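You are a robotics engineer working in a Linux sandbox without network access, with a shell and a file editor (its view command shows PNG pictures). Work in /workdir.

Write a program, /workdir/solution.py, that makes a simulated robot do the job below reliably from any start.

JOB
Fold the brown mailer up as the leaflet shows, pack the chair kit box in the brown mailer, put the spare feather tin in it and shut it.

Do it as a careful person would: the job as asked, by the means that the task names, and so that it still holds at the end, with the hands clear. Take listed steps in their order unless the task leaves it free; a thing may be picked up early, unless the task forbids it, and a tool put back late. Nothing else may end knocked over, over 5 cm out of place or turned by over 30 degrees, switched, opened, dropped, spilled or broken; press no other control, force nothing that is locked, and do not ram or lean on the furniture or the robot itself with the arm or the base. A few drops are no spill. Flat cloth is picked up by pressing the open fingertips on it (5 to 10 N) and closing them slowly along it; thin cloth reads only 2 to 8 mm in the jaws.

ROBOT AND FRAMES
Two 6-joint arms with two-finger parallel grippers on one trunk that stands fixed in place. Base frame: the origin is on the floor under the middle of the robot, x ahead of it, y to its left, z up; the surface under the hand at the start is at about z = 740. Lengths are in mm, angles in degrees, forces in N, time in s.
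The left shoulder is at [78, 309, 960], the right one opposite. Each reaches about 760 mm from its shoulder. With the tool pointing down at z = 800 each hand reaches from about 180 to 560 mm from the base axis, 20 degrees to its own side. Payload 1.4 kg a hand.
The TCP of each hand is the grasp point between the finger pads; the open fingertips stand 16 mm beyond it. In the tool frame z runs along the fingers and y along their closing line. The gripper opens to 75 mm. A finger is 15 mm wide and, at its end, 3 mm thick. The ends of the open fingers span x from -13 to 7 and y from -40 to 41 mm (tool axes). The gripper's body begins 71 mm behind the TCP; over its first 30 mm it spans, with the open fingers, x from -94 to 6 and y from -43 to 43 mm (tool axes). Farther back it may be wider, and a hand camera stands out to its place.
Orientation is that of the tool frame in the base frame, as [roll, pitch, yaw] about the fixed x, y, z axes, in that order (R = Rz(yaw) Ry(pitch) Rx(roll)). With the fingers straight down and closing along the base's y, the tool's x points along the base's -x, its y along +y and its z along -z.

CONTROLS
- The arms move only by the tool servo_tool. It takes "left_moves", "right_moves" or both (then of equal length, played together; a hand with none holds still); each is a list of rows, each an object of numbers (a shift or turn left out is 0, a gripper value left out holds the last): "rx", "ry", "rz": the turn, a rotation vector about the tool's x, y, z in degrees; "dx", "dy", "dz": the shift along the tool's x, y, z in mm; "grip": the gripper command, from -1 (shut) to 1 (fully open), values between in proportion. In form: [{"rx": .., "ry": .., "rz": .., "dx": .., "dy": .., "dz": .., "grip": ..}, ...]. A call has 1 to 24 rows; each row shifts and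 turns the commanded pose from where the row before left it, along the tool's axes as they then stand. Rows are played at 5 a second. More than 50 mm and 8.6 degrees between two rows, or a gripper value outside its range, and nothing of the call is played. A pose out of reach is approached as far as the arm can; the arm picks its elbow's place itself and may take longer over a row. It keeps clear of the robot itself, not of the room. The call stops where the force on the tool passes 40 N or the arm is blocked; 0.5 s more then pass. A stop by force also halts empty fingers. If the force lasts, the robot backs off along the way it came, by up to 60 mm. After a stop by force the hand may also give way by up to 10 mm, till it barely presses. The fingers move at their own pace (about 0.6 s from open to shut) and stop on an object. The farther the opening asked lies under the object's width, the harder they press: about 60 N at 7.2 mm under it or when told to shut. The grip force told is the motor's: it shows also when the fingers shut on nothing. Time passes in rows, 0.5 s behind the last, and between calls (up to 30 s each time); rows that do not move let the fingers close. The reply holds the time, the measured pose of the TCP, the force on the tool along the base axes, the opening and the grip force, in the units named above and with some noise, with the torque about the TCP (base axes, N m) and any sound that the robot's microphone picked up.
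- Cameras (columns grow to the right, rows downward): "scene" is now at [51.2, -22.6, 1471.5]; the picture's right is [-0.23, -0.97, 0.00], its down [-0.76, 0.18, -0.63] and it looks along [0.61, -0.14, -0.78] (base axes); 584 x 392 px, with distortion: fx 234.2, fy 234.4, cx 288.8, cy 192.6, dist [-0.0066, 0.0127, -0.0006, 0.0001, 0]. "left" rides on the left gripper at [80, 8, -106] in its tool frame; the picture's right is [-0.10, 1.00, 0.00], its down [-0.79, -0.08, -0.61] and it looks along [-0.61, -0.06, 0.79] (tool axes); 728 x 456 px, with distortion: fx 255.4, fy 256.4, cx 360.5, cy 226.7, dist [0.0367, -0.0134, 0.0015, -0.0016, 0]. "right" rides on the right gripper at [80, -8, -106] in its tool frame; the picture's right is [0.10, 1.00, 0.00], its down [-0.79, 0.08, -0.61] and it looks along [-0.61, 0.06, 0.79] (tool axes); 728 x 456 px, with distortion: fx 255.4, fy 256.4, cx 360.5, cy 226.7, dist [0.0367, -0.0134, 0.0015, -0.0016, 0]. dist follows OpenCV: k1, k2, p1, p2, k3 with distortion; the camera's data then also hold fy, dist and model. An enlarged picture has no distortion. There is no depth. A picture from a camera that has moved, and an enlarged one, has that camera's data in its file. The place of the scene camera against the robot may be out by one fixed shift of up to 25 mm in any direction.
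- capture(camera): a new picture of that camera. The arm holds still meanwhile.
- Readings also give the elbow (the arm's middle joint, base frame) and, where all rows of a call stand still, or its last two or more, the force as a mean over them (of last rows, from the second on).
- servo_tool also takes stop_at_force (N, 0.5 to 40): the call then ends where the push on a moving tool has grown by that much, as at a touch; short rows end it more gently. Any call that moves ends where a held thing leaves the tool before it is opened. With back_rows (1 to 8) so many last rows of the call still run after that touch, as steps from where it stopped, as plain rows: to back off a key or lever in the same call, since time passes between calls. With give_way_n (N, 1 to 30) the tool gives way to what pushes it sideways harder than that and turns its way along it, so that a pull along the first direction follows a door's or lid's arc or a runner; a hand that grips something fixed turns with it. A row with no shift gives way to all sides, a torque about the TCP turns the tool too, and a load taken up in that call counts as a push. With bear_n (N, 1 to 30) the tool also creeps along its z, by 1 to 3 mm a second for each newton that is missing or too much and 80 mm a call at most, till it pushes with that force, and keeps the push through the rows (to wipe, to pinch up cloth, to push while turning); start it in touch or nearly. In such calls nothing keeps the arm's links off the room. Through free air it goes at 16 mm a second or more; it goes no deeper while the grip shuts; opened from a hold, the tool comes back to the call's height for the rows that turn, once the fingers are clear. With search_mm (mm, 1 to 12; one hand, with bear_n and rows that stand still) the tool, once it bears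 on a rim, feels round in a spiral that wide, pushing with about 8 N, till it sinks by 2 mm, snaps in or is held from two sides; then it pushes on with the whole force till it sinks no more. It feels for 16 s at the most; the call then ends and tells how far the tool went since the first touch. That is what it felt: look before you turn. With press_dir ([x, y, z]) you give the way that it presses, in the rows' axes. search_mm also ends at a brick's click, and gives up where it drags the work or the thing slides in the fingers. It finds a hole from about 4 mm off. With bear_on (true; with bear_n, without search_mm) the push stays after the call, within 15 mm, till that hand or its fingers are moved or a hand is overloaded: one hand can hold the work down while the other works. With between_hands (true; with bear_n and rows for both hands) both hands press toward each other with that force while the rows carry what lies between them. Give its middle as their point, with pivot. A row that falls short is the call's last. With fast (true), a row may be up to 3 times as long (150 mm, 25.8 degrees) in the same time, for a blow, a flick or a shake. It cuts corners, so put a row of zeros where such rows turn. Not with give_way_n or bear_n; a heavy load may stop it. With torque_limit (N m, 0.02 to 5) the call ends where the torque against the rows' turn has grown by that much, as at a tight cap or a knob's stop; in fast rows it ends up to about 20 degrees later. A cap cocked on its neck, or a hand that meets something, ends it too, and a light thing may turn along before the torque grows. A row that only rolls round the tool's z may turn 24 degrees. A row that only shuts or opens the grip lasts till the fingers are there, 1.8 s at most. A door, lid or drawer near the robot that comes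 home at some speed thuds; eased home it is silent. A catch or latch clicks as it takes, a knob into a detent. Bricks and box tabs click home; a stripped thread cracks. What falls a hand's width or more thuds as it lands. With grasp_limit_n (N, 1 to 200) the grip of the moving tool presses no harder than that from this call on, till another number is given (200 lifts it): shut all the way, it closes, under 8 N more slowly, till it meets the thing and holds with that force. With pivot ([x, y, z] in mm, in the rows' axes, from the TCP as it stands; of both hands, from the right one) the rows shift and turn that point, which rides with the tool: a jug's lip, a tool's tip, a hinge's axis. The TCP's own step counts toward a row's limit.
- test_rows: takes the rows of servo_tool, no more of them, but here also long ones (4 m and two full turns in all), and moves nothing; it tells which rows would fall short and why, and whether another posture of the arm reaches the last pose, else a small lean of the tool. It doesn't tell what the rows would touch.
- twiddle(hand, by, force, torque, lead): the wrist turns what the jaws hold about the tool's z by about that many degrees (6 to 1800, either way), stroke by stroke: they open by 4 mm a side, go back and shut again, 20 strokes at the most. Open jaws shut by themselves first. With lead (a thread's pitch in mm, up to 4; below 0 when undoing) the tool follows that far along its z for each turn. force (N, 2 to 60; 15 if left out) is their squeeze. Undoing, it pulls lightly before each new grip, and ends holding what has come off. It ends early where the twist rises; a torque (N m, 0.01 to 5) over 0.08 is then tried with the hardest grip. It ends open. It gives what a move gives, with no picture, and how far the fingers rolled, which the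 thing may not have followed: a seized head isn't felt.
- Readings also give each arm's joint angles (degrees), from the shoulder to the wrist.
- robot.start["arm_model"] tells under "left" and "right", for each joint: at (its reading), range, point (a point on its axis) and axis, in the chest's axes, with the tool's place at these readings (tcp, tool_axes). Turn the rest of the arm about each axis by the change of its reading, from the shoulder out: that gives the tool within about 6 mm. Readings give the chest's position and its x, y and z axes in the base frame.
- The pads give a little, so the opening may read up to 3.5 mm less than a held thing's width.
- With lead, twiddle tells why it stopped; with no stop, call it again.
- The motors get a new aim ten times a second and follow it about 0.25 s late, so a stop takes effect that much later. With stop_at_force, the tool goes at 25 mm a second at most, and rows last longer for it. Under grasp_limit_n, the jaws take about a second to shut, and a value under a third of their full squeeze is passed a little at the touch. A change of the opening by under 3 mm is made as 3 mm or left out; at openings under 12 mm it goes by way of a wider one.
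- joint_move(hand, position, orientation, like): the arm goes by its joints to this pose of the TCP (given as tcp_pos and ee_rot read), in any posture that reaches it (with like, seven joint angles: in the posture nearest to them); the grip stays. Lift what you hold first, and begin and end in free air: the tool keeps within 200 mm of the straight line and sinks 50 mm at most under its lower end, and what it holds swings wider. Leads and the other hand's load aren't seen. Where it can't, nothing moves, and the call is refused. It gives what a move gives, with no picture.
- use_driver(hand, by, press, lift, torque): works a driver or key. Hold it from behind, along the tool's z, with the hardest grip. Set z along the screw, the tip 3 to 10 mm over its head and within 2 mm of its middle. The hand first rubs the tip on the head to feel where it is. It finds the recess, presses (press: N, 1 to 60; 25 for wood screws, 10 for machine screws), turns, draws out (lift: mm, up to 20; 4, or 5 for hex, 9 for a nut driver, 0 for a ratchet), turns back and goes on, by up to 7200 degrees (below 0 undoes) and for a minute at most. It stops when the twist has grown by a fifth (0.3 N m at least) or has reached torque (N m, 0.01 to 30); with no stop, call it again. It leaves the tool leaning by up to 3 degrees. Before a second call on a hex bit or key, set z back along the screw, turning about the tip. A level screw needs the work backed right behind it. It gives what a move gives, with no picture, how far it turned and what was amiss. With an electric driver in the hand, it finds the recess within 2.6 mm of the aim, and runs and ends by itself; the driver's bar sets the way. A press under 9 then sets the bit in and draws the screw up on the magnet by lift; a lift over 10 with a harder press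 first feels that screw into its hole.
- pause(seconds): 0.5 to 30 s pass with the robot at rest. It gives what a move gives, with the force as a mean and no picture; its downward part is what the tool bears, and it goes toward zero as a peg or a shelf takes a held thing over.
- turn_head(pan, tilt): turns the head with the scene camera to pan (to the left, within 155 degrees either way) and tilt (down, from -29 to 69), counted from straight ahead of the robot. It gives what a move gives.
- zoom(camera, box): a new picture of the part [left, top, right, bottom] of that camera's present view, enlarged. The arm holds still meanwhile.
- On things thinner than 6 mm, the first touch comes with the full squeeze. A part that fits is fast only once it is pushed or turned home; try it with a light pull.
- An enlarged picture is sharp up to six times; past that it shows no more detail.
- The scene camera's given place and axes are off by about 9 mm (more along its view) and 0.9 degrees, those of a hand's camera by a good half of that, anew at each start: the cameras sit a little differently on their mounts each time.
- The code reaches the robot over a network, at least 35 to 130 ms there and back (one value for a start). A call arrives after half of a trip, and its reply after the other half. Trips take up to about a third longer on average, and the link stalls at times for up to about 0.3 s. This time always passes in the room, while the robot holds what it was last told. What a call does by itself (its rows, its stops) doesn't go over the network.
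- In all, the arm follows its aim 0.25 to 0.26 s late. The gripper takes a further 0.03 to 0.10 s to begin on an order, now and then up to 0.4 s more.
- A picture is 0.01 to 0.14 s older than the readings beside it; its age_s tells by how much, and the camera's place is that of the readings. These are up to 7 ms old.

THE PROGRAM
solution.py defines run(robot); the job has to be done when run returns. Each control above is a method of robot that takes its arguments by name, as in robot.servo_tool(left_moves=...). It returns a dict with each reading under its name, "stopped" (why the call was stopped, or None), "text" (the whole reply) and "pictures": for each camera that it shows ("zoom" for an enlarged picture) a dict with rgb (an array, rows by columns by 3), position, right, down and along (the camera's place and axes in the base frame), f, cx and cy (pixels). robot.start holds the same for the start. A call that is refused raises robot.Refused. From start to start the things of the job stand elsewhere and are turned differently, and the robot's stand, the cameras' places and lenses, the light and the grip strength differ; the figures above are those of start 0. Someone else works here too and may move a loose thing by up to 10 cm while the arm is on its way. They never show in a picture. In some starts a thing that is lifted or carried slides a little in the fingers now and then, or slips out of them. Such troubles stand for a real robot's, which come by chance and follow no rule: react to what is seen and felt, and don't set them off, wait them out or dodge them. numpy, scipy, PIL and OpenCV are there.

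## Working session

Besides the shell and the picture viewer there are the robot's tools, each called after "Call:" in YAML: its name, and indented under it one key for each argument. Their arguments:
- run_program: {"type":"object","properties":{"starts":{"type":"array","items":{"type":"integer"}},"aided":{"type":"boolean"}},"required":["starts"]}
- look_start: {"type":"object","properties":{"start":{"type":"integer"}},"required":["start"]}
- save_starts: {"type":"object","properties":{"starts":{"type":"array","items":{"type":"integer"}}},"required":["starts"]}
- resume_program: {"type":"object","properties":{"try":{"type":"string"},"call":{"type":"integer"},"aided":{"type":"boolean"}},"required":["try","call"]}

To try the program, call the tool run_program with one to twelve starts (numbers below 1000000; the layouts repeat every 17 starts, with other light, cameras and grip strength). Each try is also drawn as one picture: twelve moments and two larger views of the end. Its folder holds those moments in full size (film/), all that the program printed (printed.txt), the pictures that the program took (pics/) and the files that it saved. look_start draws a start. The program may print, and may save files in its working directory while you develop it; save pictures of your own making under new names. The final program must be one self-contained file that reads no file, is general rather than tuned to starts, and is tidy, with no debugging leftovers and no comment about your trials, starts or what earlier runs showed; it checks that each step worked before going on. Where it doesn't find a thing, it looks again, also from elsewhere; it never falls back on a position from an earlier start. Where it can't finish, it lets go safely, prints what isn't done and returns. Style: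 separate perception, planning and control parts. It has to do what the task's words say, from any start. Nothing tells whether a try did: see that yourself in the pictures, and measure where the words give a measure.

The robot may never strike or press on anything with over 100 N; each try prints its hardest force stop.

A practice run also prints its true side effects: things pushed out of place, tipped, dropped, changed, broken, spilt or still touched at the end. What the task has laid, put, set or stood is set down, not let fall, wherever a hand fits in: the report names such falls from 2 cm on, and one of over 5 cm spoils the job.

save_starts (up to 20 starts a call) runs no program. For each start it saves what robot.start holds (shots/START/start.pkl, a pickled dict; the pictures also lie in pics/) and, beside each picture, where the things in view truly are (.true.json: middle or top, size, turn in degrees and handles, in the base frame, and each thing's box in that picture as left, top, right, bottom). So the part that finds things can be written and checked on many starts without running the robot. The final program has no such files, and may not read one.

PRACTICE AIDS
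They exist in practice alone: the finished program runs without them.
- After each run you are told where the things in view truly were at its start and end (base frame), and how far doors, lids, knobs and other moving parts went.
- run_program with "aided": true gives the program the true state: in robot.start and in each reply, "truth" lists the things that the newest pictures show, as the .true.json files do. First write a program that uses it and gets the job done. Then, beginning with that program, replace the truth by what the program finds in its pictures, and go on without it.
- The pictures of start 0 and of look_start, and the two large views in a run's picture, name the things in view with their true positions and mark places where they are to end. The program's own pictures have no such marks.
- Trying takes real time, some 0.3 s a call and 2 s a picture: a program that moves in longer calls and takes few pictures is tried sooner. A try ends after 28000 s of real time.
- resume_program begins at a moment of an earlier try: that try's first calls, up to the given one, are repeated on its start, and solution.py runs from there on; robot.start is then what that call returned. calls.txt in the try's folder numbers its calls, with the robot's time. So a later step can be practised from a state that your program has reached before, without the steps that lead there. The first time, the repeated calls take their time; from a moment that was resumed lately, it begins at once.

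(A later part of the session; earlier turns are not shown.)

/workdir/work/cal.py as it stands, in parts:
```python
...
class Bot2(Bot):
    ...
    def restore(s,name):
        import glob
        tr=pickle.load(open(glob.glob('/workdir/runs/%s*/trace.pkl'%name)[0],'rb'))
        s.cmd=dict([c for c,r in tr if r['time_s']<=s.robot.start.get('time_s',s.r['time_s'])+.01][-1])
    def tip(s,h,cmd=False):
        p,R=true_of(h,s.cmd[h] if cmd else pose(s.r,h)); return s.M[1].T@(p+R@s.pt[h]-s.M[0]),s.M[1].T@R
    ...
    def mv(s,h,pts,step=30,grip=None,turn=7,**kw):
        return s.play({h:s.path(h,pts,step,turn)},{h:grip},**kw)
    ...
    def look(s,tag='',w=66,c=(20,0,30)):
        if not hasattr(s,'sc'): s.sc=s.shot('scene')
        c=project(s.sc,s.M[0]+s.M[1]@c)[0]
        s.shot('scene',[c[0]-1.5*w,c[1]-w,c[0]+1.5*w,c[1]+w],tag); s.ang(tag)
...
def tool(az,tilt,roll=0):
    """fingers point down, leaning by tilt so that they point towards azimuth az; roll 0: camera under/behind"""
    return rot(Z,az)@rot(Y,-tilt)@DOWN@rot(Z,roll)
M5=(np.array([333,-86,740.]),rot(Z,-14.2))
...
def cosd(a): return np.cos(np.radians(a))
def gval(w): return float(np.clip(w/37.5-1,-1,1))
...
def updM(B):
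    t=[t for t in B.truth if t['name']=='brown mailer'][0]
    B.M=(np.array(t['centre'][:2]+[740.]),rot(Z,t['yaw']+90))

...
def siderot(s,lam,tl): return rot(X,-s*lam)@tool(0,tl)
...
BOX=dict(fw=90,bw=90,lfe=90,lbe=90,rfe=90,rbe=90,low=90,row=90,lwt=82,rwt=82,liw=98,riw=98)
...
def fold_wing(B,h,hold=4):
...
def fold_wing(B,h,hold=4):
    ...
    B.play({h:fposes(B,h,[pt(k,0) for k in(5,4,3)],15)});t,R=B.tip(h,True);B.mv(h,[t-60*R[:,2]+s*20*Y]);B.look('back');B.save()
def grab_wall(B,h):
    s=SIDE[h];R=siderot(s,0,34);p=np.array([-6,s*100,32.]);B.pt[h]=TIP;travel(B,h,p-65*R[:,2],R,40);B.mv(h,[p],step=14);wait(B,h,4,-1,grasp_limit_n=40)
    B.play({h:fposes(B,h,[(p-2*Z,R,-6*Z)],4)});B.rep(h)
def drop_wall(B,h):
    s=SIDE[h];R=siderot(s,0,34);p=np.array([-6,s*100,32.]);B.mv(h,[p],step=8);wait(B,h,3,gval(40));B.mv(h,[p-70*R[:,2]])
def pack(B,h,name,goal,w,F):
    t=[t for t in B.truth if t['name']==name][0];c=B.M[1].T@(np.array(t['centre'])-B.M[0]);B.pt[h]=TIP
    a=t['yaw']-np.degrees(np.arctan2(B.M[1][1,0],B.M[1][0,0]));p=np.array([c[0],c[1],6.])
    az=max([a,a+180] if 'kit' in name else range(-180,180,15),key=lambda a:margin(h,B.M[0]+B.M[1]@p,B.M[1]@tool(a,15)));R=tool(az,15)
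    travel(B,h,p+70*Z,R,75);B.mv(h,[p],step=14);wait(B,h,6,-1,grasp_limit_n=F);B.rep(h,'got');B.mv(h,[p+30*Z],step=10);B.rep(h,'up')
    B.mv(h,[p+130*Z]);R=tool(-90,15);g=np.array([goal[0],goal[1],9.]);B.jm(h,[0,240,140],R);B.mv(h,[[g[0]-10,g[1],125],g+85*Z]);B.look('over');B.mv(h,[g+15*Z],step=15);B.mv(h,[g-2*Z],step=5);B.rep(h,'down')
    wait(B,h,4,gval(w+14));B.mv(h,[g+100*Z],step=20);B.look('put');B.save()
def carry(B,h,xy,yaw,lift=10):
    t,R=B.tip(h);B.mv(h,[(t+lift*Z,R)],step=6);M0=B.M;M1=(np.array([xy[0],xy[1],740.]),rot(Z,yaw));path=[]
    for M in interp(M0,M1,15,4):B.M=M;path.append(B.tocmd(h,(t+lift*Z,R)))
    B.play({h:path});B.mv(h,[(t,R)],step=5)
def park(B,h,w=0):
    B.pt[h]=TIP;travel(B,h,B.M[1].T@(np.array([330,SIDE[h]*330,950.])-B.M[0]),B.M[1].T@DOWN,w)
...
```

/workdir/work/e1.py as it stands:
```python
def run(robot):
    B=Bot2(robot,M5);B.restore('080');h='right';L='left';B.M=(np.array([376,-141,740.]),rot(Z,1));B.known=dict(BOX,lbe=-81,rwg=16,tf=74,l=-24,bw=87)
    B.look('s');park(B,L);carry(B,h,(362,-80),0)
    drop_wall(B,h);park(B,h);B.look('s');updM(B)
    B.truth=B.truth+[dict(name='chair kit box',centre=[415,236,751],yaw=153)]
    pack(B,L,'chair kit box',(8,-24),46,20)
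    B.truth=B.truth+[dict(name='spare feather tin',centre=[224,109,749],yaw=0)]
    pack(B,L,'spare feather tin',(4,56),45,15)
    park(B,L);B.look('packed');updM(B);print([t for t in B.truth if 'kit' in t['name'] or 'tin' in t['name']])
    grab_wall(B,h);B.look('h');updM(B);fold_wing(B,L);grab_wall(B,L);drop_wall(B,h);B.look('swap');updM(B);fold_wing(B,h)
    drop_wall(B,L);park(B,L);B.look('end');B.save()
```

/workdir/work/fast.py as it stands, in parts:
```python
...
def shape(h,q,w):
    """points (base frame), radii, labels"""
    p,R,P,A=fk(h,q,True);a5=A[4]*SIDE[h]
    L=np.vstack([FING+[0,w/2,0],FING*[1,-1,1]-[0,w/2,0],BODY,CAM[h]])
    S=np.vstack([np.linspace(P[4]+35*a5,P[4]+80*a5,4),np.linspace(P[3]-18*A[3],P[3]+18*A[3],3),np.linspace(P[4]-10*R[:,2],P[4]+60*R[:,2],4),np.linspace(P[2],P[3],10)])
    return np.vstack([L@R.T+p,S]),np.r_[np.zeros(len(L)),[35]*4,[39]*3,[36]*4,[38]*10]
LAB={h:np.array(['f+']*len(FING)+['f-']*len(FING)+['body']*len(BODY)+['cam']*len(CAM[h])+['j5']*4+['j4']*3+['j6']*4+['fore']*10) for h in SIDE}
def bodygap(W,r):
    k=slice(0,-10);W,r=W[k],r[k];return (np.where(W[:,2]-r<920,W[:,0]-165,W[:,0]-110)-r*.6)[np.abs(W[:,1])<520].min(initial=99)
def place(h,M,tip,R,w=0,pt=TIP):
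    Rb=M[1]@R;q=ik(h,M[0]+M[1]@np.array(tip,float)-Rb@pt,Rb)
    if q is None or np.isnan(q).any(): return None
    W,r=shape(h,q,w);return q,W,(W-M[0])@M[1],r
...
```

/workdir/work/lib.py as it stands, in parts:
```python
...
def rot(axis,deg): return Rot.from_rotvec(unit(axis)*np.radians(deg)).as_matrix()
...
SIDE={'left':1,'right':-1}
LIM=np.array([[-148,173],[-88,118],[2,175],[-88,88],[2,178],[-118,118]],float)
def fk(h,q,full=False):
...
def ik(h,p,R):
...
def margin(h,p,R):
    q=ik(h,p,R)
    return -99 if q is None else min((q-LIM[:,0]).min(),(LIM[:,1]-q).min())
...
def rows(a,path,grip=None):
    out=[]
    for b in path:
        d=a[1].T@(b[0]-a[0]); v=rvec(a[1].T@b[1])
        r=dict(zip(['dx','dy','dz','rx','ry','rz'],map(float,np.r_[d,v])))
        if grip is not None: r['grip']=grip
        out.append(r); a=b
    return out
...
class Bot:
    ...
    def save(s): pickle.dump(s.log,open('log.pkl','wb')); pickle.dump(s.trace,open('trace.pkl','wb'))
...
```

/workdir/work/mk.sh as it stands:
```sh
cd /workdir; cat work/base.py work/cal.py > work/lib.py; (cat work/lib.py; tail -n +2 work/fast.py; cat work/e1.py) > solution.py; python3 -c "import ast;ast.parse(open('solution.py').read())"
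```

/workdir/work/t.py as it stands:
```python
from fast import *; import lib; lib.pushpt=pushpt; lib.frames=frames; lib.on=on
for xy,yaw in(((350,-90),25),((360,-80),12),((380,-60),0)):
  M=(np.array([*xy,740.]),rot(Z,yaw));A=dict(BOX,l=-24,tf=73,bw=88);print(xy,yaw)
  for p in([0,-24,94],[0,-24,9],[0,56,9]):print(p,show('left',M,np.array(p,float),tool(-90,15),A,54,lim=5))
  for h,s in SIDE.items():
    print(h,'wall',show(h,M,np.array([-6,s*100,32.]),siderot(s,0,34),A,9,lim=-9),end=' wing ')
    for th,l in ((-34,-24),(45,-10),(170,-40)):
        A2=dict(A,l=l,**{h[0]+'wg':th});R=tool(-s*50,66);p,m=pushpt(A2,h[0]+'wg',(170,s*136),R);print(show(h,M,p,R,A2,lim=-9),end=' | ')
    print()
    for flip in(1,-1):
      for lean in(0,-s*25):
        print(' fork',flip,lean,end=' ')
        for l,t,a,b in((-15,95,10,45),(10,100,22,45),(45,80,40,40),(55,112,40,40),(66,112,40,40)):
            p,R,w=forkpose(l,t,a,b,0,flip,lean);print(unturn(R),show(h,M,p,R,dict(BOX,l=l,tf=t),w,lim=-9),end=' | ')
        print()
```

```bash
cd /workdir/work; bash mk.sh; python3 t.py
```

```text
(350, -90) 25
[0, -24, 94] r31 b99 tf/f+ 4@81
[0, -24, 9] r46 b99 base/f+ 5@0 base/f- 5@0 fw/f- 3@65 bw/f+ 4@65 l/f+ 4@65
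[0, 56, 9] r61 b90 base/f+ 5@0 base/f- 5@0 fw/f- 3@65 bw/f+ 4@65 l/f+ 4@65
left wall r33 b-23 wing r20 b57 | r18 b5 | r37 b75 | 
 fork 1 0 (180, 24, -90) unreachable | (180, 9, -90) unreachable | (180, 5, -90) unreachable | (0, 21, 90) r5 b95 | (0, 32, 90) r9 b52 | 
 fork 1 -25 (-131, 34, -47) r22 b99 | (-108, 26, -20) r40 b99 | (-101, 25, -12) r51 b97 | (-52, 32, 42) r63 b69 | (-41, 40, 56) r58 b46 | 
 fork -1 0 (180, 24, 90) unreachable | (180, 9, 90) r-44 b99 | (180, 5, 90) r-50 b93 | (0, 21, -90) r-60 b56 | (0, 32, -90) r-59 b35 | 
 fork -1 -25 (-131, 34, 133) r-40 b99 | (-108, 26, 160) r-46 b99 | (-101, 25, 168) r-51 b67 | (-52, 32, -138) r-49 b53 | (-41, 40, -124) r-48 b17 | 
right wall r33 b68 wing r26 b99 | r24 b99 | r31 b99 | 
 fork 1 0 (180, 24, -90) unreachable | (180, 9, -90) r13 b99 | (180, 5, -90) r24 b99 | (0, 21, 90) r23 b95 | (0, 32, 90) r23 b34 | 
 fork 1 25 (131, 34, -133) r-18 b99 | (108, 26, -160) r17 b99 | (101, 25, -168) r33 b99 | (52, 32, 138) r39 b99 | (41, 40, 124) r29 b98 | 
 fork -1 0 (180, 24, 90) unreachable | (180, 9, 90) r11 b99 | (180, 5, 90) r28 b93 | (0, 21, -90) r44 b56 | (0, 32, -90) r31 b35 | 
 fork -1 25 (131, 34, 47) unreachable | (108, 26, 20) r15 b99 | (101, 25, 12) r31 b99 | (52, 32, -42) r35 b72 | (41, 40, -56) r24 b48 | 
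(360, -80) 12
[0, -24, 94] r30 b99 tf/f+ 4@81
[0, -24, 9] r45 b99 base/f+ 5@0 base/f- 5@0 fw/f- 3@65 bw/f+ 4@65 l/f+ 4@65 tf/j5 -2
[0, 56, 9] r59 b99 base/f+ 5@0 base/f- 5@0 fw/f- 3@65 bw/f+ 4@65 l/f+ 4@65 tf/j5 -12
left wall r55 b2 wing r28 b99 | r19 b57 | r39 b99 | 
 fork 1 0 (180, 24, -90) unreachable | (180, 9, -90) unreachable | (180, 5, -90) unreachable | (0, 21, 90) r25 b99 | (0, 32, 90) r34 b75 | 
 fork 1 -25 (-131, 34, -47) unreachable | (-108, 26, -20) r32 b99 | (-101, 25, -12) r47 b99 | (-52, 32, 42) r70 b90 | (-41, 40, 56) r66 b67 | 
 fork -1 0 (180, 24, 90) unreachable | (180, 9, 90) r-28 b99 | (180, 5, 90) r-34 b99 | (0, 21, -90) r-42 b80 | (0, 32, -90) r-46 b57 | 
 fork -1 -25 (-131, 34, 133) r-22 b99 | (-108, 26, 160) r-28 b99 | (-101, 25, 168) r-33 b97 | (-52, 32, -138) r-31 b86 | (-41, 40, -124) r-29 b45 | 
right wall r31 b47 wing r33 b99 | r31 b99 | r39 b99 | 
 fork 1 0 (180, 24, -90) unreachable | (180, 9, -90) r12 b99 | (180, 5, -90) r10 b99 | (0, 21, 90) r6 b99 | (0, 32, 90) r5 b58 | 
 fork 1 25 (131, 34, -133) r-7 b99 | (108, 26, -160) r22 b99 | (101, 25, -168) r21 b99 | (52, 32, 138) r20 b99 | (41, 40, 124) r20 b90 | 
 fork -1 0 (180, 24, 90) unreachable | (180, 9, 90) r9 b99 | (180, 5, 90) r26 b99 | (0, 21, -90) r53 b80 | (0, 32, -90) r41 b57 | 
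 fork -1 25 (131, 34, 47) unreachable | (108, 26, 20) r22 b99 | (101, 25, 12) r38 b99 | (52, 32, -42) r39 b87 | (41, 40, -56) r26 b57 | 
(380, -60) 0
[0, -24, 94] r29 b99 tf/f+ 4@81
[0, -24, 9] r44 b99 base/f+ 5@0 base/f- 5@0 fw/f- 3@65 bw/f+ 4@65 l/f+ 4@65 tf/j5 -17
[0, 56, 9] r54 b99 base/f+ 5@-0 base/f- 5@-0 fw/f- 3@65 bw/f+ 4@65 l/f+ 4@65 tf/j5 -22
left wall r56 b46 wing r42 b99 | r29 b99 | r47 b99 | 
 fork 1 0 (180, 24, -90) unreachable | (180, 9, -90) unreachable | (180, 5, -90) unreachable | (0, 21, 90) r38 b99 | (0, 32, 90) r52 b94 | 
 fork 1 -25 (-131, 34, -47) unreachable | (-108, 26, -20) r21 b99 | (-101, 25, -12) r40 b99 | (-52, 32, 42) r69 b99 | (-41, 40, 56) r59 b82 | 
 fork -1 0 (180, 24, 90) unreachable | (180, 9, 90) r-13 b99 | (180, 5, 90) r-17 b99 | (0, 21, -90) r-23 b99 | (0, 32, -90) r-25 b94 | 
 fork -1 -25 (-131, 34, 133) r-5 b99 | (-108, 26, 160) r-10 b99 | (-101, 25, 168) r-13 b99 | (-52, 32, -138) r-13 b99 | (-41, 40, -124) r-11 b88 | 
right wall r35 b46 wing r39 b99 | r25 b99 | r35 b99 | 
 fork 1 0 (180, 24, -90) unreachable | (180, 9, -90) r-0 b99 | (180, 5, -90) r-4 b99 | (0, 21, 90) r-10 b99 | (0, 32, 90) r-12 b93 | 
 fork 1 25 (131, 34, -133) r1 b99 | (108, 26, -160) r7 b99 | (101, 25, -168) r4 b99 | (52, 32, 138) r3 b99 | (41, 40, 124) r3 b88 | 
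 fork -1 0 (180, 24, 90) unreachable | (180, 9, 90) r3 b99 | (180, 5, 90) r22 b99 | (0, 21, -90) r55 b99 | (0, 32, -90) r56 b94 | 
 fork -1 25 (131, 34, 47) unreachable | (108, 26, 20) r27 b99 | (101, 25, 12) r44 b99 | (52, 32, -42) r45 b99 | (41, 40, -56) r34 b81 | 
```

```bash
cd /workdir/work; python3 - <<'E'
s=open('cal.py').read()
s=s.replace("def grab_wall(B,h):\n    s=SIDE[h];R=siderot(s,0,34)","def grab_wall(B,h):\n    s=SIDE[h];R=siderot(s,0,20)")
s=s.replace("s=SIDE[h];R=siderot(s,0,34);p=np.array([-6,s*100,32.]);B.mv(h,[p],step=8)","s=SIDE[h];R=B.tip(h)[1];p=np.array([-6,s*100,32.]);B.mv(h,[p],step=8)")
s=s.replace("gval(w+14)","gval(w+9)")
open('cal.py','w').write(s)
s=open('e1.py').read()
s=s.replace("carry(B,h,(362,-80),0)","carry(B,h,(362,-84),17)").replace("(8,-24)","(0,-24)").replace("(4,56)","(0,56)")
open('e1.py','w').write(s)
E
bash mk.sh
```

```text
(no output)
```

Call:
resume_program:
  try: "080_start5"
  call: 317
  aided: true

```text
start 5: the program crashed; ended at 467 s after 26 calls; force stops 0; side effects: none; picture: runs/085_start5/film.png
truly, at the start (base frame, mm): brown mailer middle [333.0, -86.0, 741.0], turned -104.0 degrees; chair kit box middle [415.0, 236.0, 751.0], turned 153.0 degrees; brown mailer inside top [337.0, -87.0, 743.0], turned -104.0 degrees; spare feather tin middle [224.0, 109.0, 749.0], turned 68.0 degrees; brown mailer front wall middle [252.0, -66.0, 741.0], turned to 0.0 degrees (shut 90.0, open 0.0); brown mailer back wall middle [415.0, -107.0, 741.0], turned to -0.0 degrees (shut 90.0, open 0.0); brown mailer left inner wall middle [384.0, 114.0, 741.0], turned to -0.0 degrees (shut 90.0, open 0.0); brown mailer right outer wall middle [300.0, -218.0, 741.0], turned to -0.0 degrees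 (shut 90.0, open 0.0); brown mailer right front ear middle [223.0, -185.0, 741.0], turned to -0.0 degrees (shut 90.0, open 0.0); brown mailer right back ear middle [383.0, -225.0, 741.0], turned to 0.0 degrees (shut 90.0, open 0.0); brown mailer left wall top middle [375.0, 81.0, 741.0], turned to -0.0 degrees (shut 90.0, open 0.0); brown mailer right wall top middle [291.0, -253.0, 741.0], turned to -0.0 degrees (shut 90.0, open 0.0); brown mailer left outer wall middle [366.0, 46.0, 741.0], turned to -0.0 degrees (shut 90.0, open 0.0); brown mailer left front ear middle [283.0, 53.0, 741.0], turned to -0.0 degrees (shut 90.0, open 0.0); brown mailer left back ear middle [443.0, 13.0, 741.0], turned to 0.0 degrees (shut 90.0, open 0.0); brown mailer lid middle [495.0, -127.0, 741.0], turned to -0.0 degrees (shut 90.0, open 0.0)
truly, at the end (base frame, mm): brown mailer middle [360.0, -84.0, 741.0], turned -73.0 degrees; chair kit box middle [366.0, -108.0, 754.0], turned 107.0 degrees; brown mailer inside top [363.0, -83.0, 743.0], turned -73.0 degrees; spare feather tin middle [224.0, 109.0, 749.0], turned 68.0 degrees; brown mailer left front ear middle [302.0, 3.0, 773.0], turned to 89.4 degrees (shut 90.0, open 0.0); brown mailer left wall top middle [330.0, 12.0, 807.0], turned to 82.3 degrees (shut 90.0, open 0.0); brown mailer left outer wall middle [329.0, 15.0, 774.0], turned to 89.6 degrees (shut 90.0, open 0.0); brown mailer left inner wall middle [331.0, 8.0, 776.0], turned to 97.0 degrees (shut 90.0, open 0.0); brown mailer left lid wing middle [397.0, 49.0, 851.0], turned to 0.7 degrees (shut 90.0, open 0.0); brown mailer left back ear middle [400.0, 38.0, 772.0], turned to -79.4 degrees (shut 90.0, open 0.0); brown mailer right wall top middle [389.0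, -180.0, 807.0], turned to 82.5 degrees (shut 90.0, open 0.0); brown mailer right lid wing middle [461.0, -173.0, 854.0], turned to 15.6 degrees (shut 90.0, open 0.0); brown mailer front wall middle [310.0, -99.0, 774.0], turned to 89.6 degrees (shut 90.0, open 0.0); brown mailer right front ear middle [362.0, -188.0, 773.0], turned to 89.4 degrees (shut 90.0, open 0.0); brown mailer right outer wall middle [390.0, -183.0, 774.0], turned to 89.6 degrees (shut 90.0, open 0.0); brown mailer right inner wall middle [388.0, -176.0, 776.0], turned to 96.8 degrees (shut 90.0, open 0.0)
truly, parts that move: brown mailer front wall turns from 90 (shut) to 0 (open) degrees: 0 at the start, 0 to 89.6 on the way, 89.6 at the end; brown mailer back wall turns from 90 (shut) to 0 (open) degrees: -0 at the start, -0 to 87.7 on the way, 87.7 at the end; brown mailer left inner wall turns from 90 (shut) to 0 (open) degrees: -0 at the start, -0 to 97 on the way, 97 at the end; brown mailer right outer wall turns from 90 (shut) to 0 (open) degrees: -0 at the start, -0 to 89.7 on the way, 89.6 at the end; brown mailer right front ear turns from 90 (shut) to 0 (open) degrees: -0 at the start, -0 to 89.5 on the way, 89.4 at the end; brown mailer right back ear turns from 90 (shut) to 0 (open) degrees: 0 at the start, 0 to 89.4 on the way, 89.4 at the end; brown mailer left wall top turns from 90 (shut) to 0 (open) degrees: -0 at the start, -0 to 82.3 on the way, 82.3 at the end; brown mailer right wall top turns from 90 (shut) to 0 (open) degrees: -0 at the start, -0 to 83.2 on the way, 82.5 at the end
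s M[376.0, -141.0, 742.0] -89.0 t0 riw=97 rfe=90 row=90 rwt=83 rbe=89 llwg=1 fw=90 rlwg=16 tf=74 bw=87 l=-24 lwt=82
s M[360.0, -84.0, 741.0] -73.0 t0 rwt=82 rlwg=16 rfe=89 row=90 riw=97 rbe=89 tf=73 fw=90 l=-24 llwg=1 bw=88
got l tip [147.1 290.4   6. ] cmd [146.2 289.9   6. ] F [-0.2  0.5 -0.4] w 44.6 []
up l tip [144.9 292.3  32.7] cmd [146.2 289.9  36. ] F [ 3.5 -2.4 -4. ] w 44.6 []
over M[360.0, -84.0, 741.0] -73.0 t0 l=-24 rwt=82 fw=90 bw=88 tf=73 riw=97 row=90 rfe=89 rbe=89 rlwg=16 lwt=82 liw=97
down l tip [ -0.6 -24.3   7.6] cmd [ -0. -24.   7.] F [ 0.8 -2.4  1.3] w 44.6 []
put M[360.0, -84.0, 741.0] -73.0 t0 l=-24 rwt=82 tf=73 fw=90 bw=88 riw=97 row=90 rlwg=16 rfe=89 rbe=89 lwt=82 liw=97
  >> left hand out of reach, approached as far as the arm can: row 2 (row 2: the arm would meet the robot's body; short by 14.0 mm and 0.0 degrees)
short
```

```bash
cd /workdir/work; python3 - <<'E'
s=open('cal.py').read()
s=s.replace("key=lambda a:margin(h,B.M[0]+B.M[1]@p,B.M[1]@tool(a,15)))","key=lambda a:pickscore(h,B.M,p,tool(a,15)))")
s+='''def pickscore(h,M,p,R):
    s=place(h,M,p,R,75)
    return -99 if s is None else min((s[0]-LIM[:,0]).min(),(LIM[:,1]-s[0]).min(),bodygap(s[1],s[3]))
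'''
open('cal.py','w').write(s)
E
cat > e1.py <<'E'
def run(robot):
    B=Bot2(robot,M5);B.restore('085');h='right';L='left';B.M=(np.array([360,-84,740.]),rot(Z,17));B.known=dict(BOX,lbe=-81,rwg=16,tf=74,l=-24,bw=87)
    B.look('s')
    B.truth=B.truth+[dict(name='spare feather tin',centre=[224,109,749],yaw=0)]
    pack(B,L,'spare feather tin',(0,56),45,15)
    park(B,L);B.look('packed');updM(B);print([t for t in B.truth if 'kit' in t['name'] or 'tin' in t['name']])
    grab_wall(B,h);B.look('h');updM(B);fold_wing(B,L);grab_wall(B,L);drop_wall(B,h);B.look('swap');updM(B);fold_wing(B,h)
    drop_wall(B,L);park(B,L);B.look('end');B.save()
E
bash mk.sh; grep zoom ../runs/085_start5/calls.txt | tail -1
```

```text
341 463.6 s zoom
```

Call:
resume_program:
  try: "085_start5"
  call: 341
  aided: true

```text
start 5: the program crashed; ended at 469 s after 5 calls; force stops 0; side effects: none; picture: runs/086_start5/film.png
truly, at the start (base frame, mm): brown mailer middle [333.0, -86.0, 741.0], turned -104.0 degrees; chair kit box middle [415.0, 236.0, 751.0], turned 153.0 degrees; brown mailer inside top [337.0, -87.0, 743.0], turned -104.0 degrees; spare feather tin middle [224.0, 109.0, 749.0], turned 68.0 degrees; brown mailer front wall middle [252.0, -66.0, 741.0], turned to 0.0 degrees (shut 90.0, open 0.0); brown mailer back wall middle [415.0, -107.0, 741.0], turned to -0.0 degrees (shut 90.0, open 0.0); brown mailer left inner wall middle [384.0, 114.0, 741.0], turned to -0.0 degrees (shut 90.0, open 0.0); brown mailer right outer wall middle [300.0, -218.0, 741.0], turned to -0.0 degrees (shut 90.0, open 0.0); brown mailer right front ear middle [223.0, -185.0, 741.0], turned to -0.0 degrees (shut 90.0, open 0.0); brown mailer right back ear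 middle [383.0, -225.0, 741.0], turned to 0.0 degrees (shut 90.0, open 0.0); brown mailer left wall top middle [375.0, 81.0, 741.0], turned to -0.0 degrees (shut 90.0, open 0.0); brown mailer right wall top middle [291.0, -253.0, 741.0], turned to -0.0 degrees (shut 90.0, open 0.0); brown mailer left outer wall middle [366.0, 46.0, 741.0], turned to -0.0 degrees (shut 90.0, open 0.0); brown mailer left front ear middle [283.0, 53.0, 741.0], turned to -0.0 degrees (shut 90.0, open 0.0); brown mailer left back ear middle [443.0, 13.0, 741.0], turned to 0.0 degrees (shut 90.0, open 0.0); brown mailer lid middle [495.0, -127.0, 741.0], turned to -0.0 degrees (shut 90.0, open 0.0)
truly, at the end (base frame, mm): brown mailer middle [360.0, -84.0, 741.0], turned -73.0 degrees; chair kit box middle [366.0, -108.0, 754.0], turned 107.0 degrees; brown mailer inside top [363.0, -83.0, 743.0], turned -73.0 degrees; spare feather tin middle [224.0, 109.0, 749.0], turned 68.0 degrees; brown mailer left front ear middle [302.0, 3.0, 773.0], turned to 89.4 degrees (shut 90.0, open 0.0); brown mailer left wall top middle [330.0, 12.0, 807.0], turned to 82.3 degrees (shut 90.0, open 0.0); brown mailer left outer wall middle [329.0, 15.0, 774.0], turned to 89.6 degrees (shut 90.0, open 0.0); brown mailer left inner wall middle [331.0, 8.0, 776.0], turned to 97.0 degrees (shut 90.0, open 0.0); brown mailer left lid wing middle [397.0, 49.0, 851.0], turned to 0.7 degrees (shut 90.0, open 0.0); brown mailer left back ear middle [400.0, 38.0, 772.0], turned to -79.4 degrees (shut 90.0, open 0.0); brown mailer right wall top middle [389.0, -180.0, 807.0], turned to 82.5 degrees (shut 90.0, open 0.0); brown mailer right lid wing middle [460.0, -173.0, 854.0], turned to 15.6 degrees (shut 90.0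, open 0.0); brown mailer front wall middle [310.0, -99.0, 774.0], turned to 89.6 degrees (shut 90.0, open 0.0); brown mailer right front ear middle [361.0, -188.0, 773.0], turned to 89.4 degrees (shut 90.0, open 0.0); brown mailer right outer wall middle [390.0, -183.0, 774.0], turned to 89.6 degrees (shut 90.0, open 0.0); brown mailer right inner wall middle [388.0, -176.0, 776.0], turned to 96.8 degrees (shut 90.0, open 0.0)
truly, parts that move: brown mailer front wall turns from 90 (shut) to 0 (open) degrees: 0 at the start, 0 to 89.6 on the way, 89.6 at the end; brown mailer back wall turns from 90 (shut) to 0 (open) degrees: -0 at the start, -0 to 87.8 on the way, 87.8 at the end; brown mailer left inner wall turns from 90 (shut) to 0 (open) degrees: -0 at the start, -0 to 97 on the way, 97 at the end; brown mailer right outer wall turns from 90 (shut) to 0 (open) degrees: -0 at the start, -0 to 89.7 on the way, 89.6 at the end; brown mailer right front ear turns from 90 (shut) to 0 (open) degrees: -0 at the start, -0 to 89.5 on the way, 89.4 at the end; brown mailer right back ear turns from 90 (shut) to 0 (open) degrees: 0 at the start, 0 to 89.4 on the way, 89.4 at the end; brown mailer left wall top turns from 90 (shut) to 0 (open) degrees: -0 at the start, -0 to 82.3 on the way, 82.3 at the end; brown mailer right wall top turns from 90 (shut) to 0 (open) degrees: -0 at the start, -0 to 83.2 on the way, 82.5 at the end
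s M[360.0, -84.0, 741.0] -73.0 t0 l=-24 rwt=82 tf=73 fw=90 bw=88 riw=97 row=90 rlwg=16 rfe=89 rbe=89 lwt=82 liw=97
  >> left hand out of reach, approached as far as the arm can: row 2 (row 2: the arm would meet the robot's body; short by 13.0 mm and 0.0 degrees)
short
```

```bash
cd /workdir/work; cat > e1.py <<'E'
def run(robot):
    import time
    B=Bot(robot);rng=np.random.default_rng(1);out=[];t0=time.time()
    while len(out)<1500:
        h=('left','right')[len(out)%2];s=SIDE[h]
        R=tool(rng.uniform(-180,180),np.degrees(np.arccos(rng.uniform(cosd(70),1))),rng.uniform(-180,180))
        y=s*rng.uniform(-60,420);z=745+abs(rng.normal())*70
        a=np.array([400,y,z]);b=np.array([130,y,z])
        if min(margin(h,a+(b-a)*k,R) for k in(0,.3,.6,.8))<6: continue
        q0=ik(h,*B.cmd[h]);q1=ik(h,a+[0,0,60],R)
        path=[fk(h,q0+(q1-q0)*k/6) for k in range(1,7)]+[(a,R),(b,R)]
        try: r=robot.test_rows(**{h+'_moves':rows(B.cmd[h],path)})
        except robot.Refused as e: print(e);continue
        out.append((h,a,b,R,r['text']))
        if len(out)<5: print(r['text'][:600])
    pickle.dump(out,open('body.pkl','wb'))
E
bash mk.sh
```

```text
(no output)
```

Call:
run_program:
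  starts: [5]
  aided: true

```text
start 5: the program ran to its end; ended at 158 s after 1500 calls; force stops 0; side effects: none; picture: runs/087_start5/film.png
truly, at the start (base frame, mm): brown mailer middle [333.0, -86.0, 741.0], turned -104.0 degrees; chair kit box middle [415.0, 236.0, 751.0], turned 153.0 degrees; brown mailer inside top [337.0, -87.0, 743.0], turned -104.0 degrees; spare feather tin middle [224.0, 109.0, 749.0], turned 68.0 degrees; brown mailer front wall middle [252.0, -66.0, 741.0], turned to 0.0 degrees (shut 90.0, open 0.0); brown mailer back wall middle [415.0, -107.0, 741.0], turned to -0.0 degrees (shut 90.0, open 0.0); brown mailer left inner wall middle [384.0, 114.0, 741.0], turned to -0.0 degrees (shut 90.0, open 0.0); brown mailer right outer wall middle [300.0, -218.0, 741.0], turned to -0.0 degrees (shut 90.0, open 0.0); brown mailer right front ear middle [223.0, -185.0, 741.0], turned to -0.0 degrees (shut 90.0, open 0.0); brown mailer right back ear middle [383.0, -225.0, 741.0], turned to 0.0 degrees (shut 90.0, open 0.0); brown mailer left wall top middle [375.0, 81.0, 741.0], turned to -0.0 degrees (shut 90.0, open 0.0); brown mailer right wall top middle [291.0, -253.0, 741.0], turned to -0.0 degrees (shut 90.0, open 0.0); brown mailer left outer wall middle [366.0, 46.0, 741.0], turned to -0.0 degrees (shut 90.0, open 0.0); brown mailer left front ear middle [283.0, 53.0, 741.0], turned to -0.0 degrees (shut 90.0, open 0.0); brown mailer left back ear middle [443.0, 13.0, 741.0], turned to 0.0 degrees (shut 90.0, open 0.0); brown mailer lid middle [495.0, -127.0, 741.0], turned to -0.0 degrees (shut 90.0, open 0.0)
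truly, at the end (base frame, mm): brown mailer middle [333.0, -86.0, 741.0], turned -104.0 degrees; chair kit box middle [415.0, 236.0, 751.0], turned 153.0 degrees; brown mailer inside top [337.0, -87.0, 743.0], turned -104.0 degrees; spare feather tin middle [224.0, 109.0, 749.0], turned 68.0 degrees; brown mailer front wall middle [252.0, -66.0, 741.0], turned to 0.0 degrees (shut 90.0, open 0.0); brown mailer back wall middle [415.0, -107.0, 741.0], turned to -0.0 degrees (shut 90.0, open 0.0); brown mailer left inner wall middle [384.0, 114.0, 741.0], turned to -0.0 degrees (shut 90.0, open 0.0); brown mailer right outer wall middle [300.0, -218.0, 741.0], turned to -0.0 degrees (shut 90.0, open 0.0); brown mailer right front ear middle [223.0, -185.0, 741.0], turned to -0.0 degrees (shut 90.0, open 0.0); brown mailer right back ear middle [383.0, -225.0, 741.0], turned to 0.0 degrees (shut 90.0, open 0.0); brown mailer left wall top middle [375.0, 81.0, 741.0], turned to -0.0 degrees (shut 90.0, open 0.0); brown mailer right wall top middle [291.0, -253.0, 741.0], turned to -0.0 degrees (shut 90.0, open 0.0); brown mailer left outer wall middle [366.0, 46.0, 741.0], turned to -0.0 degrees (shut 90.0, open 0.0); brown mailer left front ear middle [283.0, 53.0, 741.0], turned to -0.0 degrees (shut 90.0, open 0.0); brown mailer left back ear middle [443.0, 13.0, 741.0], turned to 0.0 degrees (shut 90.0, open 0.0); brown mailer lid middle [495.0, -127.0, 741.0], turned to -0.0 degrees (shut 90.0, open 0.0)
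truly, parts that move: brown mailer front wall turns from 90 (shut) to 0 (open) degrees: 0 at the start, 0 to 0 on the way, 0 at the end; brown mailer back wall turns from 90 (shut) to 0 (open) degrees: -0 at the start, -0 to -0 on the way, -0 at the end; brown mailer left inner wall turns from 90 (shut) to 0 (open) degrees: -0 at the start, -0 to -0 on the way, -0 at the end; brown mailer right outer wall turns from 90 (shut) to 0 (open) degrees: -0 at the start, -0 to -0 on the way, -0 at the end; brown mailer right front ear turns from 90 (shut) to 0 (open) degrees: -0 at the start, -0 to -0 on the way, -0 at the end; brown mailer right back ear turns from 90 (shut) to 0 (open) degrees: 0 at the start, 0 to 0 on the way, 0 at the end; brown mailer left wall top turns from 90 (shut) to 0 (open) degrees: -0 at the start, -0 to -0 on the way, -0 at the end; brown mailer right wall top turns from 90 (shut) to 0 (open) degrees: -0 at the start, -0 to -0 on the way, -0 at the end
left hand would fall short: row 8 (row 8: the arm would meet the robot's body; short by 155.0 mm and 0.0 degrees; no clear posture reaches the last pose from here)
right hand would fall short: row 8 (row 8: the arm would meet the robot's body; short by 177.0 mm and 0.0 degrees; no clear posture reaches the last pose from here)
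left hand would fall short: row 8 (row 8: the arm would meet the robot's body; short by 192.0 mm and 0.0 degrees; no clear posture reaches the last pose from here)
right hand would fall short: row 8 (row 8: the arm would meet the robot's body; short by 41.0 mm and 0.0 degrees; no clear posture reaches the last pose from here)
```

```bash
cd /workdir/work; cat > t.py <<'E'
from fast import *
import re,collections,glob
D=pickle.load(open(glob.glob('../runs/087*/body.pkl')[0],'rb'))
print(collections.Counter(re.sub(r'[\d.]+','#',d[4])[:150].replace('left','H').replace('right','H') for d in D).most_common(12))
S=[]
for h,a,b,R,t in D:
    m=re.match(r"\w+ hand would fall short: row 8 \(row 8: the arm would meet the robot's body; short by ([\d.]+) mm and ([\d.]+)",t)
    if m and float(m[2])<.5:
        p=b+[float(m[1]),0,0];q=ik(h,p,R)
        if q is None: continue
        W,r=shape(h,q,75);g=np.where(W[:,2]-r<920,W[:,0]-165,W[:,0]-110)-r*.6;i=g[:-10].argmin()
        S.append((h,p,R,q,g[i],LAB[h][i],W[i]))
pickle.dump(S,open('bodyS.pkl','wb'));print(len(S))
import matplotlib;matplotlib.use('Agg');import matplotlib.pyplot as plt
f,ax=plt.subplots(2,2,figsize=(14,10))
for l in set(s[5] for s in S):
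    K=[s for s in S if s[5]==l];G=np.array([s[4] for s in K]);W=np.array([s[6] for s in K]);print(l,len(K),np.percentile(G,[2,25,50,75,98]))
    ax[0,0].scatter(W[:,0],W[:,2],s=6,label=l);ax[0,1].scatter(W[:,1],G,s=6);ax[1,0].scatter(W[:,2],G,s=6);ax[1,1].scatter(W[:,0],np.abs(W[:,1]),s=6)
ax[0,0].legend();plt.tight_layout();plt.savefig('m1.png',dpi=80)
E
python3 t.py
```

```text
[("H hand would fall short: row # (row #: the arm would meet the robot's body; short by # mm and # degrees; no clear posture reaches the last pose fr", 693), ("H hand would fall short: row # (row #: the arm would meet the robot's body; short by # mm and # degrees; no clear posture reaches the last pose fro", 595), ('H hand would fall short: row #, #, #, # (row #: the arm would meet the other arm; short by # mm and # degrees; no clear posture reaches the last po', 48), ('H hand would fall short: row #, #, #, #, # (row #: the arm would meet the other arm; short by # mm and # degrees; no clear posture reaches the last', 41), ('H hand would fall short: row #, #, # (row #: the arm would meet the other arm; short by # mm and # degrees; no clear posture reaches the last pose ', 25), ('every row is in reach', 19), ('H hand would fall short: row #, # (row #: joint # at its end (# is at the shoulder); short by # mm and # degrees; no clear posture reaches the last', 17), ('H hand would fall short: row #, #, #, # (row #: the arm would meet the other arm; short by # mm and # degrees; no clear posture reaches the last p', 13), ('H hand would fall short: row #, # (row #: joint # at its end (# is at the shoulder); short by # mm and # degrees; no clear posture reaches the las', 12), ('H hand would fall short: row #, # (row #: the arm would meet the other arm; short by # mm and # degrees; no clear posture reaches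 the last pose fro', 7), ('H hand would fall short: row #, #, # (row #: the arm would meet the other arm; short by # mm and # degrees; no clear posture reaches the last pose', 7), ('H hand would fall short: row #, # (row #: the arm would meet the other arm; short by # mm and # degrees; no clear posture reaches the last pose fr', 6)]
1288Traceback (most recent call last):
  File "/workdir/work/t.py", line 14, in <module>
    import matplotlib;matplotlib.use('Agg');import matplotlib.pyplot as plt
    ^^^^^^^^^^^^^^^^^
ModuleNotFoundError: No module named 'matplotlib'
```

```bash
cd /workdir/work; cat > plot.py <<'E'
import numpy as np,cv2
COL=[(200,0,0),(0,160,0),(0,0,220),(200,0,200),(0,170,170),(170,170,0),(0,0,0),(120,120,120)]
def scatter(sets,title='',size=(620,440)):
    im=np.full((size[1],size[0],3),255,np.uint8);A=np.vstack([np.asarray(s) for s in sets if len(s)]);lo,hi=A.min(0),A.max(0);hi=hi+1e-6
    px=lambda P:np.c_[45+(P[:,0]-lo[0])/(hi[0]-lo[0])*(size[0]-60),size[1]-25-(P[:,1]-lo[1])/(hi[1]-lo[1])*(size[1]-45)].astype(int)
    for k in range(7):
        v=lo+(hi-lo)*k/6;x,y=px(v[None])[0];cv2.line(im,(x,20),(x,size[1]-25),(225,)*3);cv2.line(im,(45,y),(size[0]-15,y),(225,)*3)
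        cv2.putText(im,'%.4g'%v[0],(x-15,size[1]-8),0,.38,(0,0,0));cv2.putText(im,'%.4g'%v[1],(2,y+4),0,.38,(0,0,0))
    for s,c in zip(sets,COL*9):
        if len(s):
            for p in px(np.asarray(s,float)):cv2.circle(im,tuple(map(int,p)),2,c[::-1],-1)
    cv2.putText(im,title,(50,14),0,.45,(0,0,0));return im
def save(ims,cols=2,name='/workdir/work/m1.png'):
    ims=ims+[ims[0]*0]*(-len(ims)%cols);cv2.imwrite(name,np.vstack([np.hstack(ims[i:i+cols]) for i in range(0,len(ims),cols)]))
E
cat > t.py <<'E'
from fast import *;import plot
S=pickle.load(open('bodyS.pkl','rb'));Ls=sorted(set(s[5] for s in S));print(Ls)
K=[[s for s in S if s[5]==l] for l in Ls]
for l,k in zip(Ls,K):print(l,len(k),np.percentile([s[4] for s in k],[2,25,50,75,98]))
plot.save([plot.scatter([[f(s) for s in k] for k in K],t) for t,f in(('x z',lambda s:s[6][[0,2]]),('y gap',lambda s:(s[6][1]*SIDE[s[0]],s[4])),('z gap',lambda s:(s[6][2],s[4])),('tipz gap',lambda s:(s[1][2],s[4])))])
E
python3 t.py
```

```text
[np.str_('body'), np.str_('cam'), np.str_('f+'), np.str_('f-'), np.str_('j4'), np.str_('j5'), np.str_('j6')]
body 22 [-64.5 -11.8  -4.6  -1.2   6.5]
cam 689 [-122.2  -67.1  -27.5  -10.2    0.8]
f+ 220 [-64.7 -10.6  -1.1   0.9   2.8]
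f- 199 [-60.4  -6.9  -0.5   1.3   3.4]
j4 92 [-68.  -42.8 -28.3 -12.8   7.5]
j5 1 [-38.7 -38.7 -38.7 -38.7 -38.7]
j6 65 [-71.7 -35.9 -20.8  -7.    7.8]
```

View /workdir/work/m1.png

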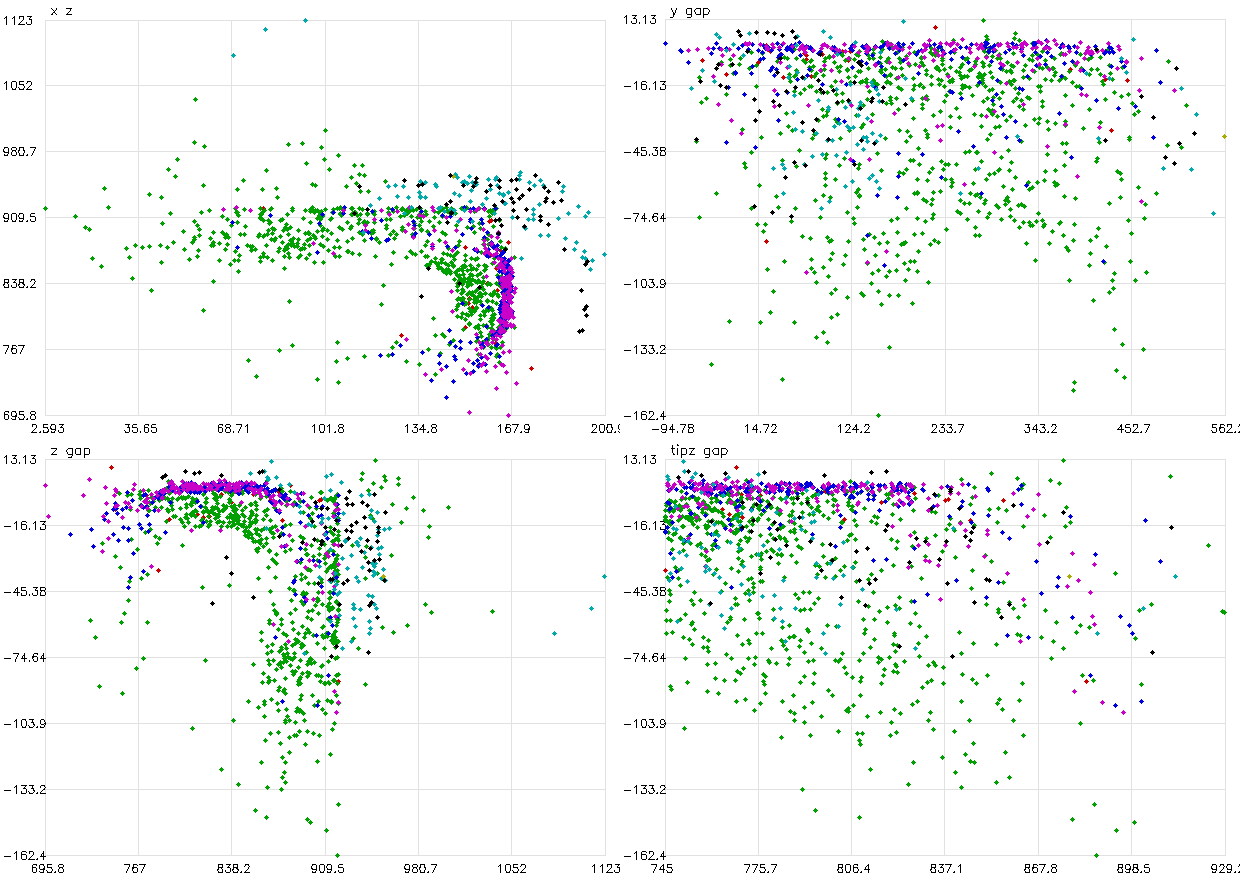

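```bash
cd /workdir/work; cat > t.py <<'E'
from fast import *;import plot
from scipy.optimize import least_squares
S=pickle.load(open('bodyS.pkl','rb'))
pre=[]
for h,p,R,q,*_ in S:
    W,r=shape(h,q,75);L=LAB[h];k=np.isin(L,['f+','f-','body']);P=fk(h,q,True)
    pre.append((h,W[k][::1][:,[0,2]],p,R,{l:W[L==l][:,[0,2]] for l in('j4','j5','j6','fore')}))
def dist(P,x): return np.hypot(np.maximum(P[:,0]-x[0],0),np.maximum(np.maximum(x[1]-P[:,1],P[:,1]-x[2]),0))
def parts(x,e):
    h,W,p,R,J=e;c=np.array([x[4],x[5]*SIDE[h],x[6]]);C=(np.linspace([0,0,x[12]],c,8)@R.T+p)[:,[0,2]]
    return np.array([dist(W,x).min(),dist(C[-1:],x).min()-x[7],dist(C,x).min()-x[8],dist(J['j4'],x).min()-x[9],dist(J['j5'],x).min()-x[10],dist(J['j6'],x).min()-x[11]])-x[3]
res=lambda x:np.array([parts(x,e).min() for e in pre])
x=np.array([145,800,855,21,85,8,-115,20,8,39,35,36,-115.])
s=least_squares(res,x,loss='cauchy',f_scale=2,diff_step=None,x_scale=5,max_nfev=25);x=s.x;print(x,np.percentile(s.fun,[1,5,25,50,75,95,99]))
G=np.array([parts(x,e) for e in pre]);k=G.argmin(1);print(np.bincount(k))
tip=np.array([e[2] for e in pre]);sd=np.array([SIDE[e[0]] for e in pre]);camp=np.array([e[2]+e[3]@[80,0,-110] for e in pre])
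plot.save([plot.scatter([np.c_[a,G.min(1)][k==i] for i in range(6)],t) for t,a in(('y',tip[:,1]*sd),('z',tip[:,2]),('camz',camp[:,2]),('camx',camp[:,0]))])
E
python3 t.py
```

```text
[  198.1   772.3   879.2     0.     82.      9.6  -120.8     0.   -328.4 -1113.3   -15.6    -0.1  -176. ] [-0.  -0.  -0.  -0.  -0.  -0.  22.5]
[915 339   0   0   0  34]
```

View /workdir/work/m1.png

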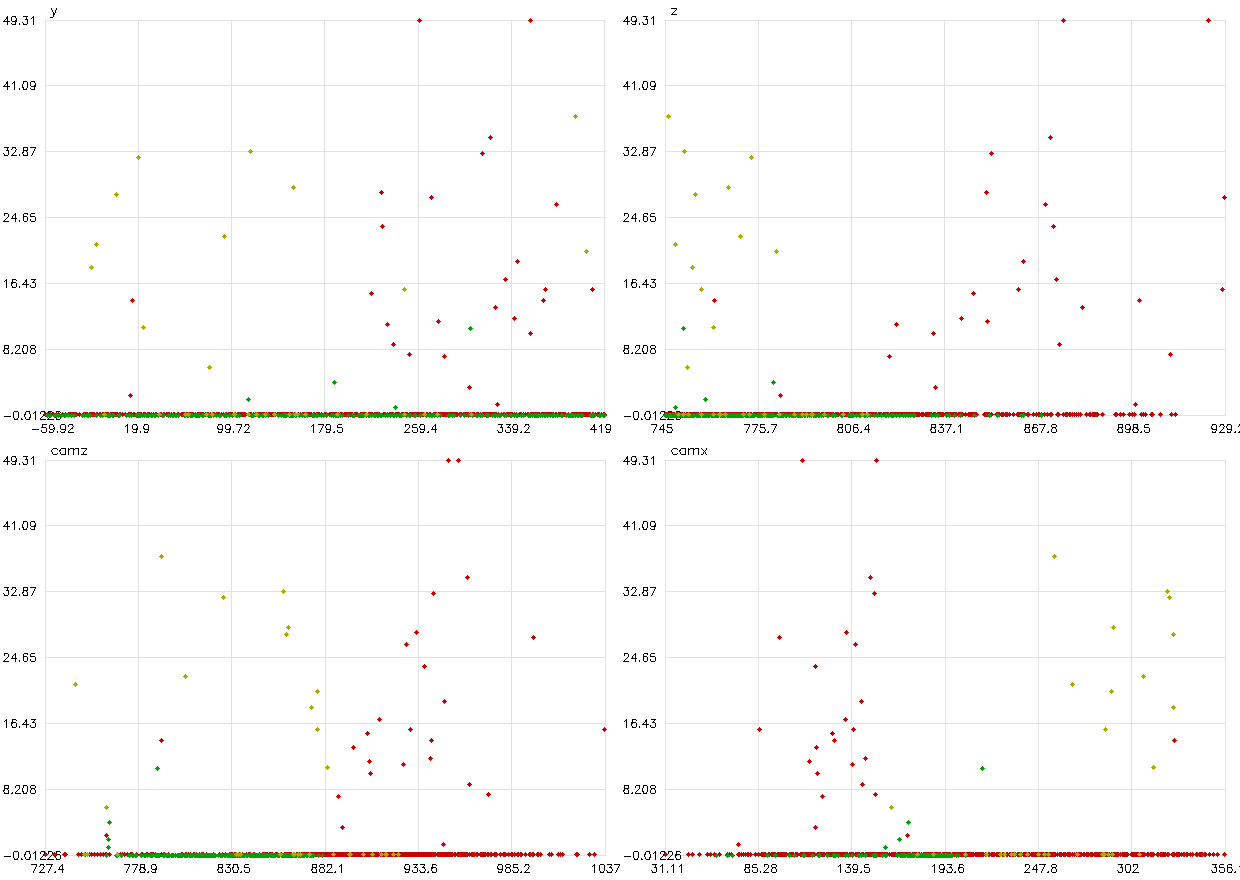

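```bash
cd /workdir/work; python3 - <<'E'
s=open('t.py').read()
s=s.replace("def dist(P,x): return np.hypot(np.maximum(P[:,0]-x[0],0),np.maximum(np.maximum(x[1]-P[:,1],P[:,1]-x[2]),0))",
"def dist(P,x):\n    a=P[:,0]-x[0];b=np.maximum(x[1]-P[:,1],P[:,1]-x[2]);return np.hypot(np.maximum(a,0),np.maximum(b,0))+np.minimum(np.maximum(a,b),0)")
s=s.replace("res=lambda x:np.array([parts(x,e).min() for e in pre])","x0=np.array([145,800,855,21,85,8,-115,20,8,39,35,36,-115.]);res=lambda x:np.r_[[parts(x,e).min() for e in pre],(x-x0)*.1]")
open('t.py','w').write(s)
E
python3 t.py
```

```text
[ 161.4  793.6  854.6    4.6   84.9    7.5 -121.    16.   -33.5  -31.7   26.7   28.4  116.3] [-33.4  -8.3  -1.3  -0.    1.2  11.1  40.9]
[865 305  14   0   7  97]
```

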